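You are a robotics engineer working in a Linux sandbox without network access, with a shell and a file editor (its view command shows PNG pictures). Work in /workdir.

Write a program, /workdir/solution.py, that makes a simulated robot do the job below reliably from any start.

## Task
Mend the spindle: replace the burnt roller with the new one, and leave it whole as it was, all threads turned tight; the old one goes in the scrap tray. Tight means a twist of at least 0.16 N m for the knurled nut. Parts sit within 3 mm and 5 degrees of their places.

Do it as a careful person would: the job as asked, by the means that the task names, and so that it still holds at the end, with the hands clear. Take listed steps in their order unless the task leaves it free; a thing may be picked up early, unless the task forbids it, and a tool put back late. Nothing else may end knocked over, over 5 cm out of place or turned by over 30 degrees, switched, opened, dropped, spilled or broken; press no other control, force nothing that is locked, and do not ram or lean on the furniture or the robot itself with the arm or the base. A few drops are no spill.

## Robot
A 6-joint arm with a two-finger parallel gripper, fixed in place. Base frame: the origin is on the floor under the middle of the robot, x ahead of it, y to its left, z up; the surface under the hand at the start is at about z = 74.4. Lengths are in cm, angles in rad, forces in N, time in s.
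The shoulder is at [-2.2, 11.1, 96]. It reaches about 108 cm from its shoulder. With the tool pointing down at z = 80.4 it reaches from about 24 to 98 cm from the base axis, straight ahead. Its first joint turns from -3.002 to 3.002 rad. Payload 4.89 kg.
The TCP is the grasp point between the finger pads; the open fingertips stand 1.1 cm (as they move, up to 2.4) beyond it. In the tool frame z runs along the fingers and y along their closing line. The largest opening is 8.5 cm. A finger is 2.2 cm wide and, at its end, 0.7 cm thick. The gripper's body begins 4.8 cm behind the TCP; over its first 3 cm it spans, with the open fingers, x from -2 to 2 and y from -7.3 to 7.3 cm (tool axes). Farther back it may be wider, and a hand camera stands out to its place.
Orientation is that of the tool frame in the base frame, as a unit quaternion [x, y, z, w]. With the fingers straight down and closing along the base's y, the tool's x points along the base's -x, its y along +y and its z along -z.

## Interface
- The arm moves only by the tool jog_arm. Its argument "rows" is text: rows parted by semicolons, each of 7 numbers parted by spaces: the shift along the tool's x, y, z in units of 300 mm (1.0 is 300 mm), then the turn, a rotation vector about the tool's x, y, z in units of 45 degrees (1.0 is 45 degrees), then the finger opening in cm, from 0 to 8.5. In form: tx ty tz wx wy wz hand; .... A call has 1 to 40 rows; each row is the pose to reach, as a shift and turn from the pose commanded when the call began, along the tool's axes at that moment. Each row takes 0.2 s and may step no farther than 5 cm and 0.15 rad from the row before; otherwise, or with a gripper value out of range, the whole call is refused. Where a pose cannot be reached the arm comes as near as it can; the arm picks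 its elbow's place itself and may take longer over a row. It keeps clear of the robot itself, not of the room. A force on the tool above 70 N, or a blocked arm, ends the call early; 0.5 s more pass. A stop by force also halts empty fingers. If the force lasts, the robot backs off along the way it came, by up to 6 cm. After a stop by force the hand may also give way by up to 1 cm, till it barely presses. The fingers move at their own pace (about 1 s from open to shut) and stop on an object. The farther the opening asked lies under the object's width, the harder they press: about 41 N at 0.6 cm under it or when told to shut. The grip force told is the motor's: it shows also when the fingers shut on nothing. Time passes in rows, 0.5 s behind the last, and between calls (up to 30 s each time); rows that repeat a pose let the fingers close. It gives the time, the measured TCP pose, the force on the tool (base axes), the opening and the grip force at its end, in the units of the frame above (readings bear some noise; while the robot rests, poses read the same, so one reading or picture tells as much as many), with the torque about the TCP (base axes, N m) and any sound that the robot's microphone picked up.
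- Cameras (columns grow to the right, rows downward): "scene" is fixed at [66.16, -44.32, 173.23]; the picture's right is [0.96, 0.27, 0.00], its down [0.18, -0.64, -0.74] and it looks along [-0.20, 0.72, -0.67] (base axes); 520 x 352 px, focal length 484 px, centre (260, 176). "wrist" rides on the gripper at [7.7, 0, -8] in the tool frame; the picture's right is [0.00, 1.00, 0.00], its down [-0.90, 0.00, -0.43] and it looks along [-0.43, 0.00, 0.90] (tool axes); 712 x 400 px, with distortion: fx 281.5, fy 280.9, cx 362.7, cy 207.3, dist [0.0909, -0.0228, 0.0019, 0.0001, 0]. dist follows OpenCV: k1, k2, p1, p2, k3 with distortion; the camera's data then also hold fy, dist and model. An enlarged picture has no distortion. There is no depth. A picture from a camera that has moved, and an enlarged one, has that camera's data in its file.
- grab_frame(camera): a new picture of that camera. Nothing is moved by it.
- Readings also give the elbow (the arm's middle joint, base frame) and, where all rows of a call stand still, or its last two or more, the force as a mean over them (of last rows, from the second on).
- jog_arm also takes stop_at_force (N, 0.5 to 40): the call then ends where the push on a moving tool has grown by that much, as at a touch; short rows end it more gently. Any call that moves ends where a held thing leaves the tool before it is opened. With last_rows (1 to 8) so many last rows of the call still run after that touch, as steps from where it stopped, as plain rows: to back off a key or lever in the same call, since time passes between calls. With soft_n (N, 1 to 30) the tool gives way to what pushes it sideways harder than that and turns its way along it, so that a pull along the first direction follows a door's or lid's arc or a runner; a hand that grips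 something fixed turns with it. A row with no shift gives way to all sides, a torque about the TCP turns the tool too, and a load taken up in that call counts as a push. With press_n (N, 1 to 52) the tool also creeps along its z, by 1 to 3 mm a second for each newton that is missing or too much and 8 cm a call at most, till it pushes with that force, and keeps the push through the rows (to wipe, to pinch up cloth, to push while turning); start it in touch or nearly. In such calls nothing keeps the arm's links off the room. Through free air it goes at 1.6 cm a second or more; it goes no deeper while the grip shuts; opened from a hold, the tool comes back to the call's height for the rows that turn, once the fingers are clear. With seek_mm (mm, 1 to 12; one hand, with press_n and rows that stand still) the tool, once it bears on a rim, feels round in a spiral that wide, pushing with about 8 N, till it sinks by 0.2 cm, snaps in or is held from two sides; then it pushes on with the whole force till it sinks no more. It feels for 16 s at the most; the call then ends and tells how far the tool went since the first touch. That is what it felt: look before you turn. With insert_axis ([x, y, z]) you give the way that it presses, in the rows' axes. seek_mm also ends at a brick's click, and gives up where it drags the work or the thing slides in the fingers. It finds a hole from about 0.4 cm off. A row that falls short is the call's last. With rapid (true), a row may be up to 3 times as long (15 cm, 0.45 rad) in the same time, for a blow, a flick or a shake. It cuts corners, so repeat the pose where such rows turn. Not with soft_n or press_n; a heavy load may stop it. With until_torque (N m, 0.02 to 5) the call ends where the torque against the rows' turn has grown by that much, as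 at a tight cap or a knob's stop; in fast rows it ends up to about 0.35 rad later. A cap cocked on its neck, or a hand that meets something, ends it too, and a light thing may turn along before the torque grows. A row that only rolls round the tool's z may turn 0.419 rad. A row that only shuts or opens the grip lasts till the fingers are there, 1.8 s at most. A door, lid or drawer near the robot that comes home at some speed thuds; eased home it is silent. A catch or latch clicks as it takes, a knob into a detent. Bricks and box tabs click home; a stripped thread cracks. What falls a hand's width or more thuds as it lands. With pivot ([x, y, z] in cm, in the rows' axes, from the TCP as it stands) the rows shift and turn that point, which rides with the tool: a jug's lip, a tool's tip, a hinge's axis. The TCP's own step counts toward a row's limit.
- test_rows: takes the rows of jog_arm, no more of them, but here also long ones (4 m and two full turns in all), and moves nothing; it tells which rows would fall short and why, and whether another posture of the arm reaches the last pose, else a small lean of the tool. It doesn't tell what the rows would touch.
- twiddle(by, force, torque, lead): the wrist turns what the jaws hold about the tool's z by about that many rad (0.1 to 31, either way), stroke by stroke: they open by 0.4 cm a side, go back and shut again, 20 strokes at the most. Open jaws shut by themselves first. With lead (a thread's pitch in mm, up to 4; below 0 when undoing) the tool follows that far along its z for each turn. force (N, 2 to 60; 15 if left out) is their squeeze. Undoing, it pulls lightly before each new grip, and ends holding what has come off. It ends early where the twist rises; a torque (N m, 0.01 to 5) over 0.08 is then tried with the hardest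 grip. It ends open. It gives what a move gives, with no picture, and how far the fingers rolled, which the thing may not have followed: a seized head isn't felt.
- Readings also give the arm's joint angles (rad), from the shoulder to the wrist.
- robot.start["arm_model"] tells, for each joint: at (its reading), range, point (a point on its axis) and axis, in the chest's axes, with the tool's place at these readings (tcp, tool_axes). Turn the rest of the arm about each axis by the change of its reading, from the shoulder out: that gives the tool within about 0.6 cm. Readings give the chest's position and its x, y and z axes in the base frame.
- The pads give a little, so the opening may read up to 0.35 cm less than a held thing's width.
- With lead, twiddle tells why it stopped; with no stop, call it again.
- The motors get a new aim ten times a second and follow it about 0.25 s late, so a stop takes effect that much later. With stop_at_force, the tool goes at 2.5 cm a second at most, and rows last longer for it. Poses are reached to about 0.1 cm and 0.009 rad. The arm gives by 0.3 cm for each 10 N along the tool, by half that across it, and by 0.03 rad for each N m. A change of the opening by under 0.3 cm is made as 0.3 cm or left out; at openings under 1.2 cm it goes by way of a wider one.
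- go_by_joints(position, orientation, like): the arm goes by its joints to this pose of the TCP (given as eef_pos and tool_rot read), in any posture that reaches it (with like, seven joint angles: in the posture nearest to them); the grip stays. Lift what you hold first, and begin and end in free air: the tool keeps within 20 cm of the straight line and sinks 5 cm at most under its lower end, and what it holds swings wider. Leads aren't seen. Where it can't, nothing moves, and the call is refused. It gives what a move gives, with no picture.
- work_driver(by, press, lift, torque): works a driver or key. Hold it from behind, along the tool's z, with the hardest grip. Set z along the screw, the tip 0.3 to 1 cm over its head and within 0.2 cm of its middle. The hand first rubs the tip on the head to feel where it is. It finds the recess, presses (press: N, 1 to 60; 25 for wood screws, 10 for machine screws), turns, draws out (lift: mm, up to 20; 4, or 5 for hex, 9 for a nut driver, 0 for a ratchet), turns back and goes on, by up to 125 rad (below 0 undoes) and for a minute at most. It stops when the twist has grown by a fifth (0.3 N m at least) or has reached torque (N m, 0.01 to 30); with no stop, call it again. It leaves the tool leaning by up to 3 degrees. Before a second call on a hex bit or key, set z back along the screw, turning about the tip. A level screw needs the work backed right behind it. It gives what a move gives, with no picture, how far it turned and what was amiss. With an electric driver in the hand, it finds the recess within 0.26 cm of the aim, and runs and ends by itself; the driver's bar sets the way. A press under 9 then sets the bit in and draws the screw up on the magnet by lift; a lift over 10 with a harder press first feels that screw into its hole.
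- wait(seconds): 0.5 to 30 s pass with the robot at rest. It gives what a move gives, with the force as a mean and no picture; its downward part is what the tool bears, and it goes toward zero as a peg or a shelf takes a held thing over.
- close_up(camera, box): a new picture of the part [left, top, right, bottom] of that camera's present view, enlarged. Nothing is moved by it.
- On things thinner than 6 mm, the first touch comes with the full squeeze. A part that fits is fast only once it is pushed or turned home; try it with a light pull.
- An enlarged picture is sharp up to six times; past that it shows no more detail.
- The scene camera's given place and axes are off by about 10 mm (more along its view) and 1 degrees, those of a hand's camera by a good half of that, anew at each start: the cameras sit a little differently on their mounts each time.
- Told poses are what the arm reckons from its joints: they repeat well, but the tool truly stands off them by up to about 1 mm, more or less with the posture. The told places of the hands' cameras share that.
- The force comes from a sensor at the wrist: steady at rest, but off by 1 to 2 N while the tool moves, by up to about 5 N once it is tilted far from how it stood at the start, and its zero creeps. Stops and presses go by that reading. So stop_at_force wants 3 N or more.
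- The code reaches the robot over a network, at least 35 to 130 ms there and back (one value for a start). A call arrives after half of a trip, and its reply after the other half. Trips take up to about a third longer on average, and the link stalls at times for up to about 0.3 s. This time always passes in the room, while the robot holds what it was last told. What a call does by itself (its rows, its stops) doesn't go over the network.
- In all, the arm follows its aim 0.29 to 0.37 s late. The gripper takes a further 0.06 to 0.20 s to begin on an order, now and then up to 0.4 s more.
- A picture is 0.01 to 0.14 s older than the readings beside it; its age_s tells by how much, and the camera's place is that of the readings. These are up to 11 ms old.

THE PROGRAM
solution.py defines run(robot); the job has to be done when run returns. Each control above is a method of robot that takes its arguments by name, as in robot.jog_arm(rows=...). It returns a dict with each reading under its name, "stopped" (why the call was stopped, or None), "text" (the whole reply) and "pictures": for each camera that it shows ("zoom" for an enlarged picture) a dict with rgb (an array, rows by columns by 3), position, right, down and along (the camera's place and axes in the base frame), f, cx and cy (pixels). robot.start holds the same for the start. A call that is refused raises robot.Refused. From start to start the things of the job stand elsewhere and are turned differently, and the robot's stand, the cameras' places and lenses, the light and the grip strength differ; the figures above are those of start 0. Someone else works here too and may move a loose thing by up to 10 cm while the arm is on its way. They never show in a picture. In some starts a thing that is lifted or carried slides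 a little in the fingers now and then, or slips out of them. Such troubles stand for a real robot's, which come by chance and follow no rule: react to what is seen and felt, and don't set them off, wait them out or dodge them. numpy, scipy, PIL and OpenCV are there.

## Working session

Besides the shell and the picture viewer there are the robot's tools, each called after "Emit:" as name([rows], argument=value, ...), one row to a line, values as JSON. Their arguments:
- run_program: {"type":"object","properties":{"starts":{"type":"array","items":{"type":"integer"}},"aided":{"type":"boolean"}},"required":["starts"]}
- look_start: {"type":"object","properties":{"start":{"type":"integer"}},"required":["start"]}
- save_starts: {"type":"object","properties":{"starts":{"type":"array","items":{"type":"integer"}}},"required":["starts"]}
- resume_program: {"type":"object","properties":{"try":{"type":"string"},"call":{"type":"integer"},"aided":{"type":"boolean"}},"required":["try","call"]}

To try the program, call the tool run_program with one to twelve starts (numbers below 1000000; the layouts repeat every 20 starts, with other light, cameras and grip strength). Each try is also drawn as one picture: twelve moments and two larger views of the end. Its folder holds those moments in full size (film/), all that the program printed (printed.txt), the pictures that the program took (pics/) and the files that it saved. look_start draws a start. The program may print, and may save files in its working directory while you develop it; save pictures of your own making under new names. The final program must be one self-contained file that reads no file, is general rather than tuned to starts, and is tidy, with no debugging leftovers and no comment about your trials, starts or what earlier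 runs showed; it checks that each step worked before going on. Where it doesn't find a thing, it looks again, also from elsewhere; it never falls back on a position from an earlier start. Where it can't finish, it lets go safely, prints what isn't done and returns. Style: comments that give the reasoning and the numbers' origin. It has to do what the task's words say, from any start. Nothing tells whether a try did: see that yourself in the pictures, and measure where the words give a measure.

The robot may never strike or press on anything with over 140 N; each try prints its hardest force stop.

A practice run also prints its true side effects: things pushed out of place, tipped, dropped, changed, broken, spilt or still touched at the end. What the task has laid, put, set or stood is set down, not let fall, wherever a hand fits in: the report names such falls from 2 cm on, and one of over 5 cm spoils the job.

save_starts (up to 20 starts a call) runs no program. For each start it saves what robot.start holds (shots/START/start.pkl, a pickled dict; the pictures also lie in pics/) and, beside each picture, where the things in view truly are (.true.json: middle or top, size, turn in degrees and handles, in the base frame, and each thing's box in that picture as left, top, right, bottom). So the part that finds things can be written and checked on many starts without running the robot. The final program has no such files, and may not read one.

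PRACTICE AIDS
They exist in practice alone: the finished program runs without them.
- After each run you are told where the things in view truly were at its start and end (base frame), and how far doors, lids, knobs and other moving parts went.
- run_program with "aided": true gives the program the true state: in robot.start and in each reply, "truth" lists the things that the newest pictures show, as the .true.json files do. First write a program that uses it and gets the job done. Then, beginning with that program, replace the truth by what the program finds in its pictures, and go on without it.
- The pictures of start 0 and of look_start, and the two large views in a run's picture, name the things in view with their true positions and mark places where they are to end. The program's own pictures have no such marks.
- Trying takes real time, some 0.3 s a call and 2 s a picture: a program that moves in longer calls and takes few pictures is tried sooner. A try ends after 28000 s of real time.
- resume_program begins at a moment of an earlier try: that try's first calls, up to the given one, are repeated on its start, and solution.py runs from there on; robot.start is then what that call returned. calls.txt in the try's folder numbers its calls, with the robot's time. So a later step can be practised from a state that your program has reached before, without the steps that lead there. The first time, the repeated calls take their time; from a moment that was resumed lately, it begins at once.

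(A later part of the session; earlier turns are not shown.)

View /workdir/runs/035_start21433/film.png

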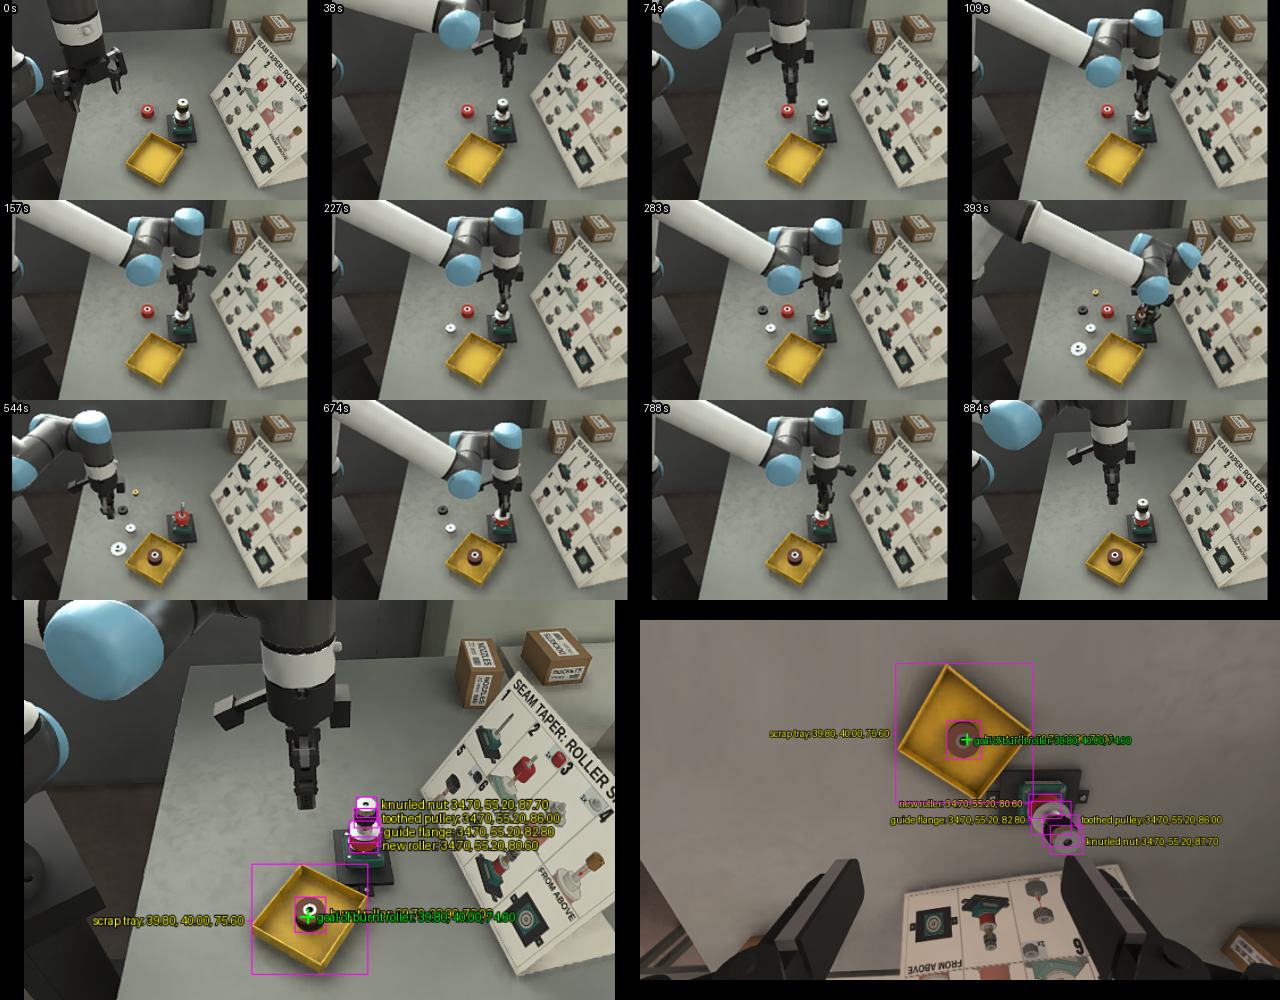

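View /workdir/runs/035_start22454/film.png

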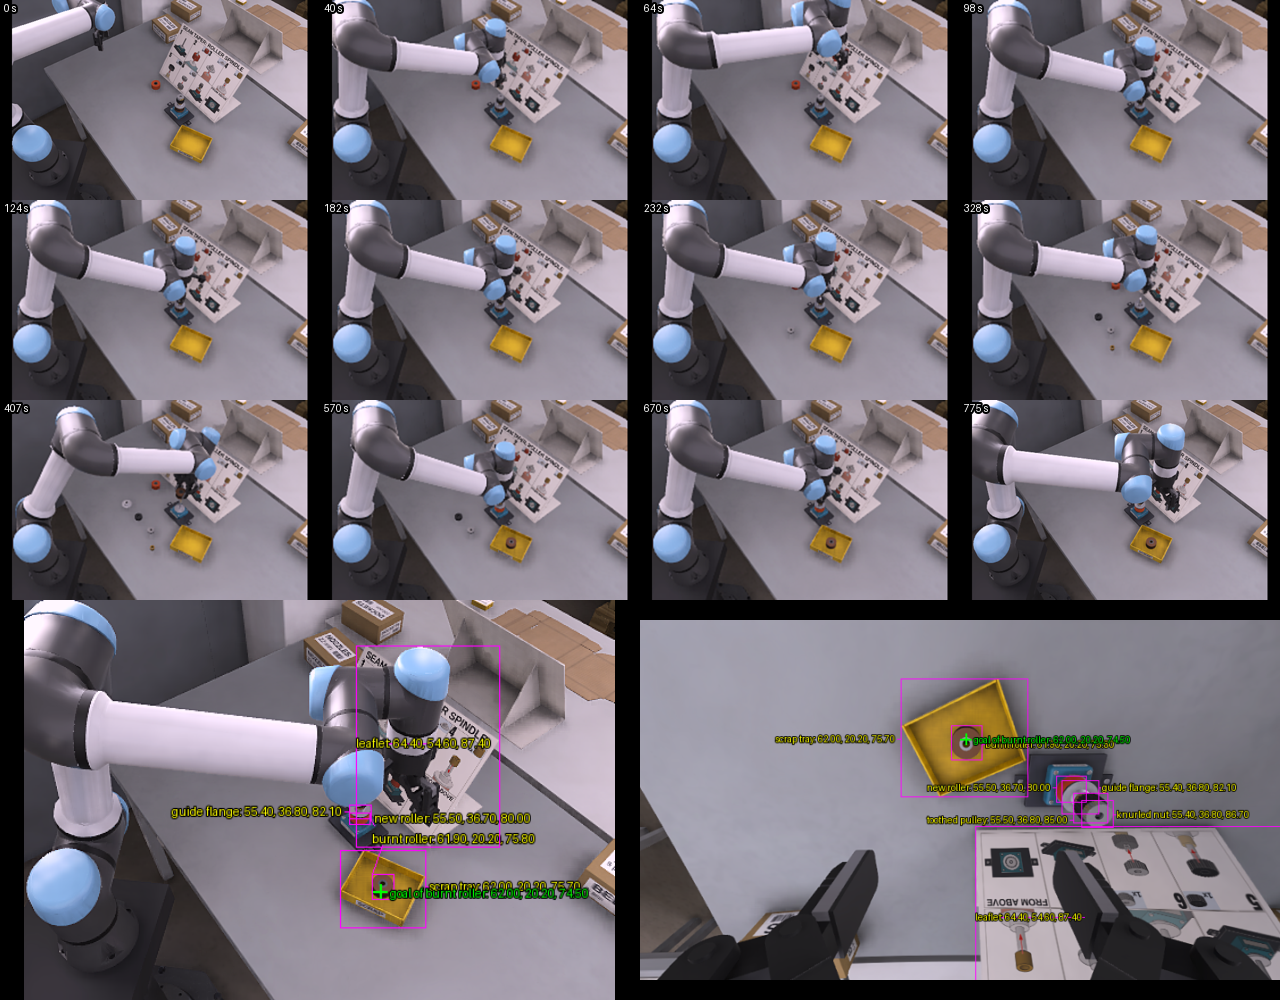

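```bash
cd /workdir && for d in runs/035_start*; do echo "$d waits: $(grep -c wait $d/calls.txt)"; grep wait $d/calls.txt | cut -c1-160; done; ls runs/035_start17349; head -5 runs/035_start17349/calls.txt | cut -c1-200; tail -30 runs/035_start17349/calls.txt | cut -c1-160; cat runs/035_start17349/printed.txt
```

```text
runs/035_start13265 waits: 1
271 460.0 s wait
runs/035_start14286 waits: 0
runs/035_start15307 waits: 0
runs/035_start16328 waits: 0
runs/035_start17349 waits: 3
243 424.2 s wait
274 474.8 s wait
418 720.8 s wait
runs/035_start18370 waits: 0
runs/035_start19391 waits: 0
runs/035_start20412 waits: 0
runs/035_start21433 waits: 2
250 434.8 s wait
326 562.2 s wait
runs/035_start22454 waits: 0
runs/035_start23475 waits: 0
runs/035_start24496 waits: 0
calls.txt
film
film.png
pics
printed.txt
solution.py
1 4.8 s jog_arm
2 4.8 s grab_frame
3 8.3 s jog_arm
4 8.4 s grab_frame
5 10.8 s jog_arm
550 969.3 s jog_arm
551 970.3 s jog_arm
552 971.2 s jog_arm
553 972.2 s jog_arm
554 973.2 s jog_arm
555 974.2 s jog_arm
556 975.1 s jog_arm
557 976.1 s jog_arm
558 977.1 s jog_arm
559 978.0 s jog_arm
560 979.0 s jog_arm
561 980.0 s jog_arm
562 981.0 s jog_arm
563 981.9 s jog_arm
564 982.9 s jog_arm
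565 983.9 s jog_arm
566 985.2 s jog_arm
567 986.4 s jog_arm
568 988.2 s jog_arm
569 990.7 s jog_arm
570 991.7 s jog_arm
571 993.9 s jog_arm
572 994.8 s jog_arm
573 996.0 s jog_arm
574 999.2 s jog_arm
575 999.2 s grab_frame
576 1001.6 s jog_arm
577 1003.6 s jog_arm
578 1003.7 s grab_frame
579 1005.6 s jog_arm
The spindle is mended, its nut is tight, and the burnt roller is in the scrap tray.
```

View /workdir/runs/035_start17349/film.png

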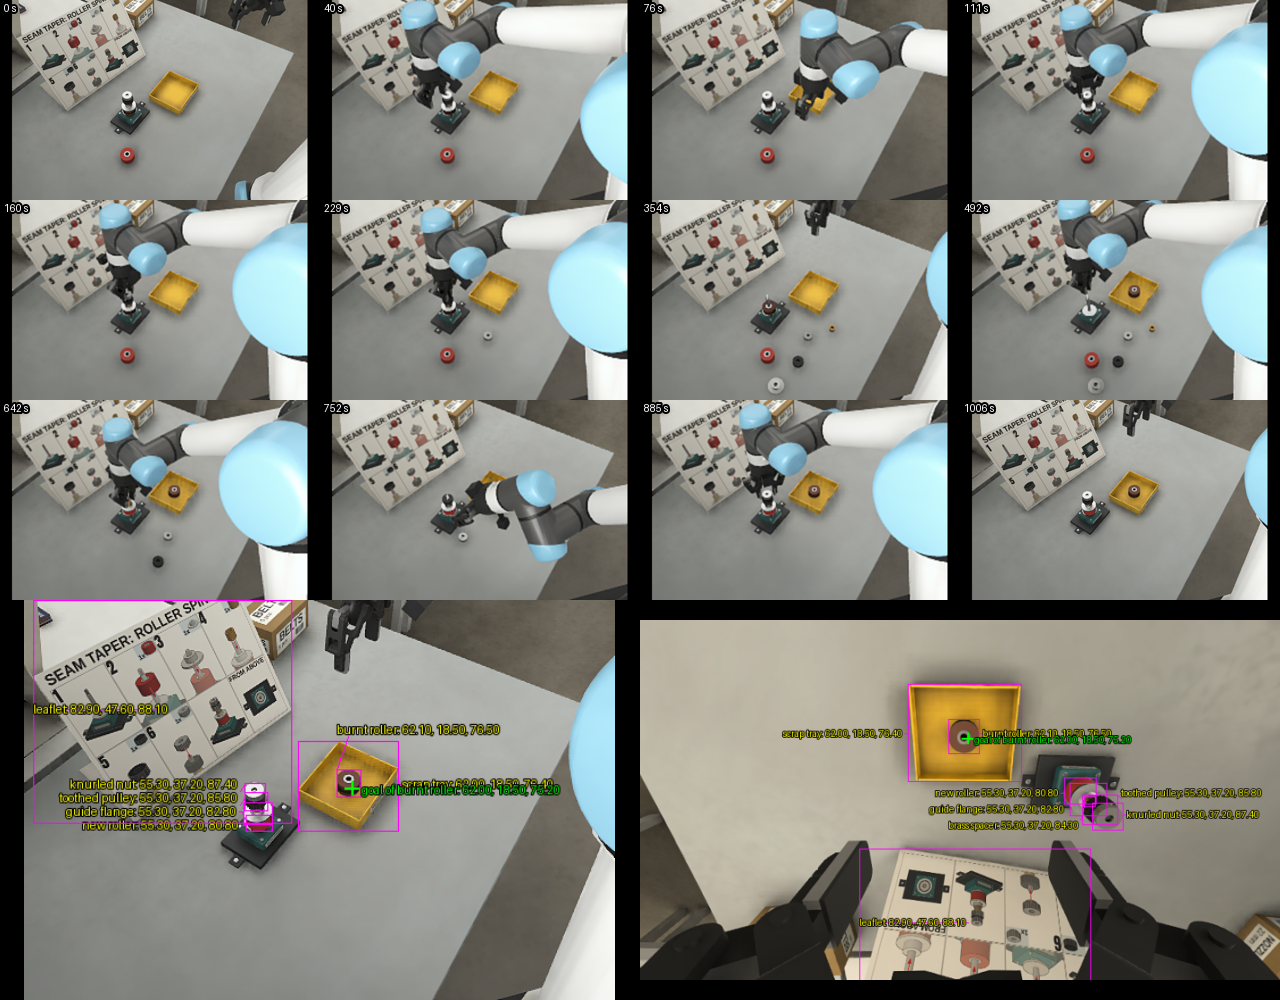

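View /workdir/runs/035_start13265/film.png

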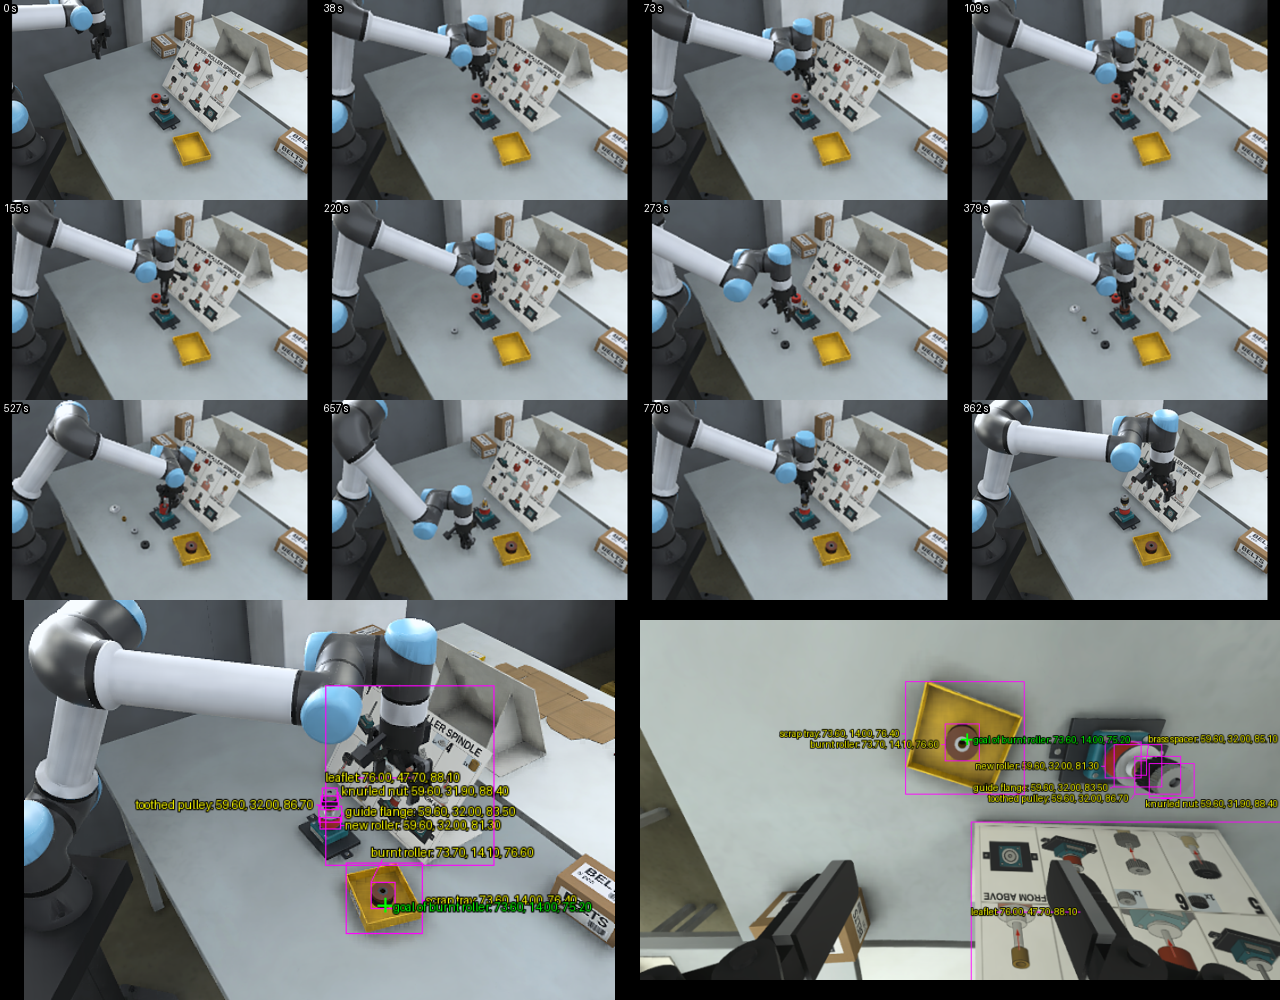

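```bash
cd /workdir && cmp solution.py runs/035_start17349/solution.py && echo "solution.py is the one that was run"
```

```text
solution.py is the one that was run
```

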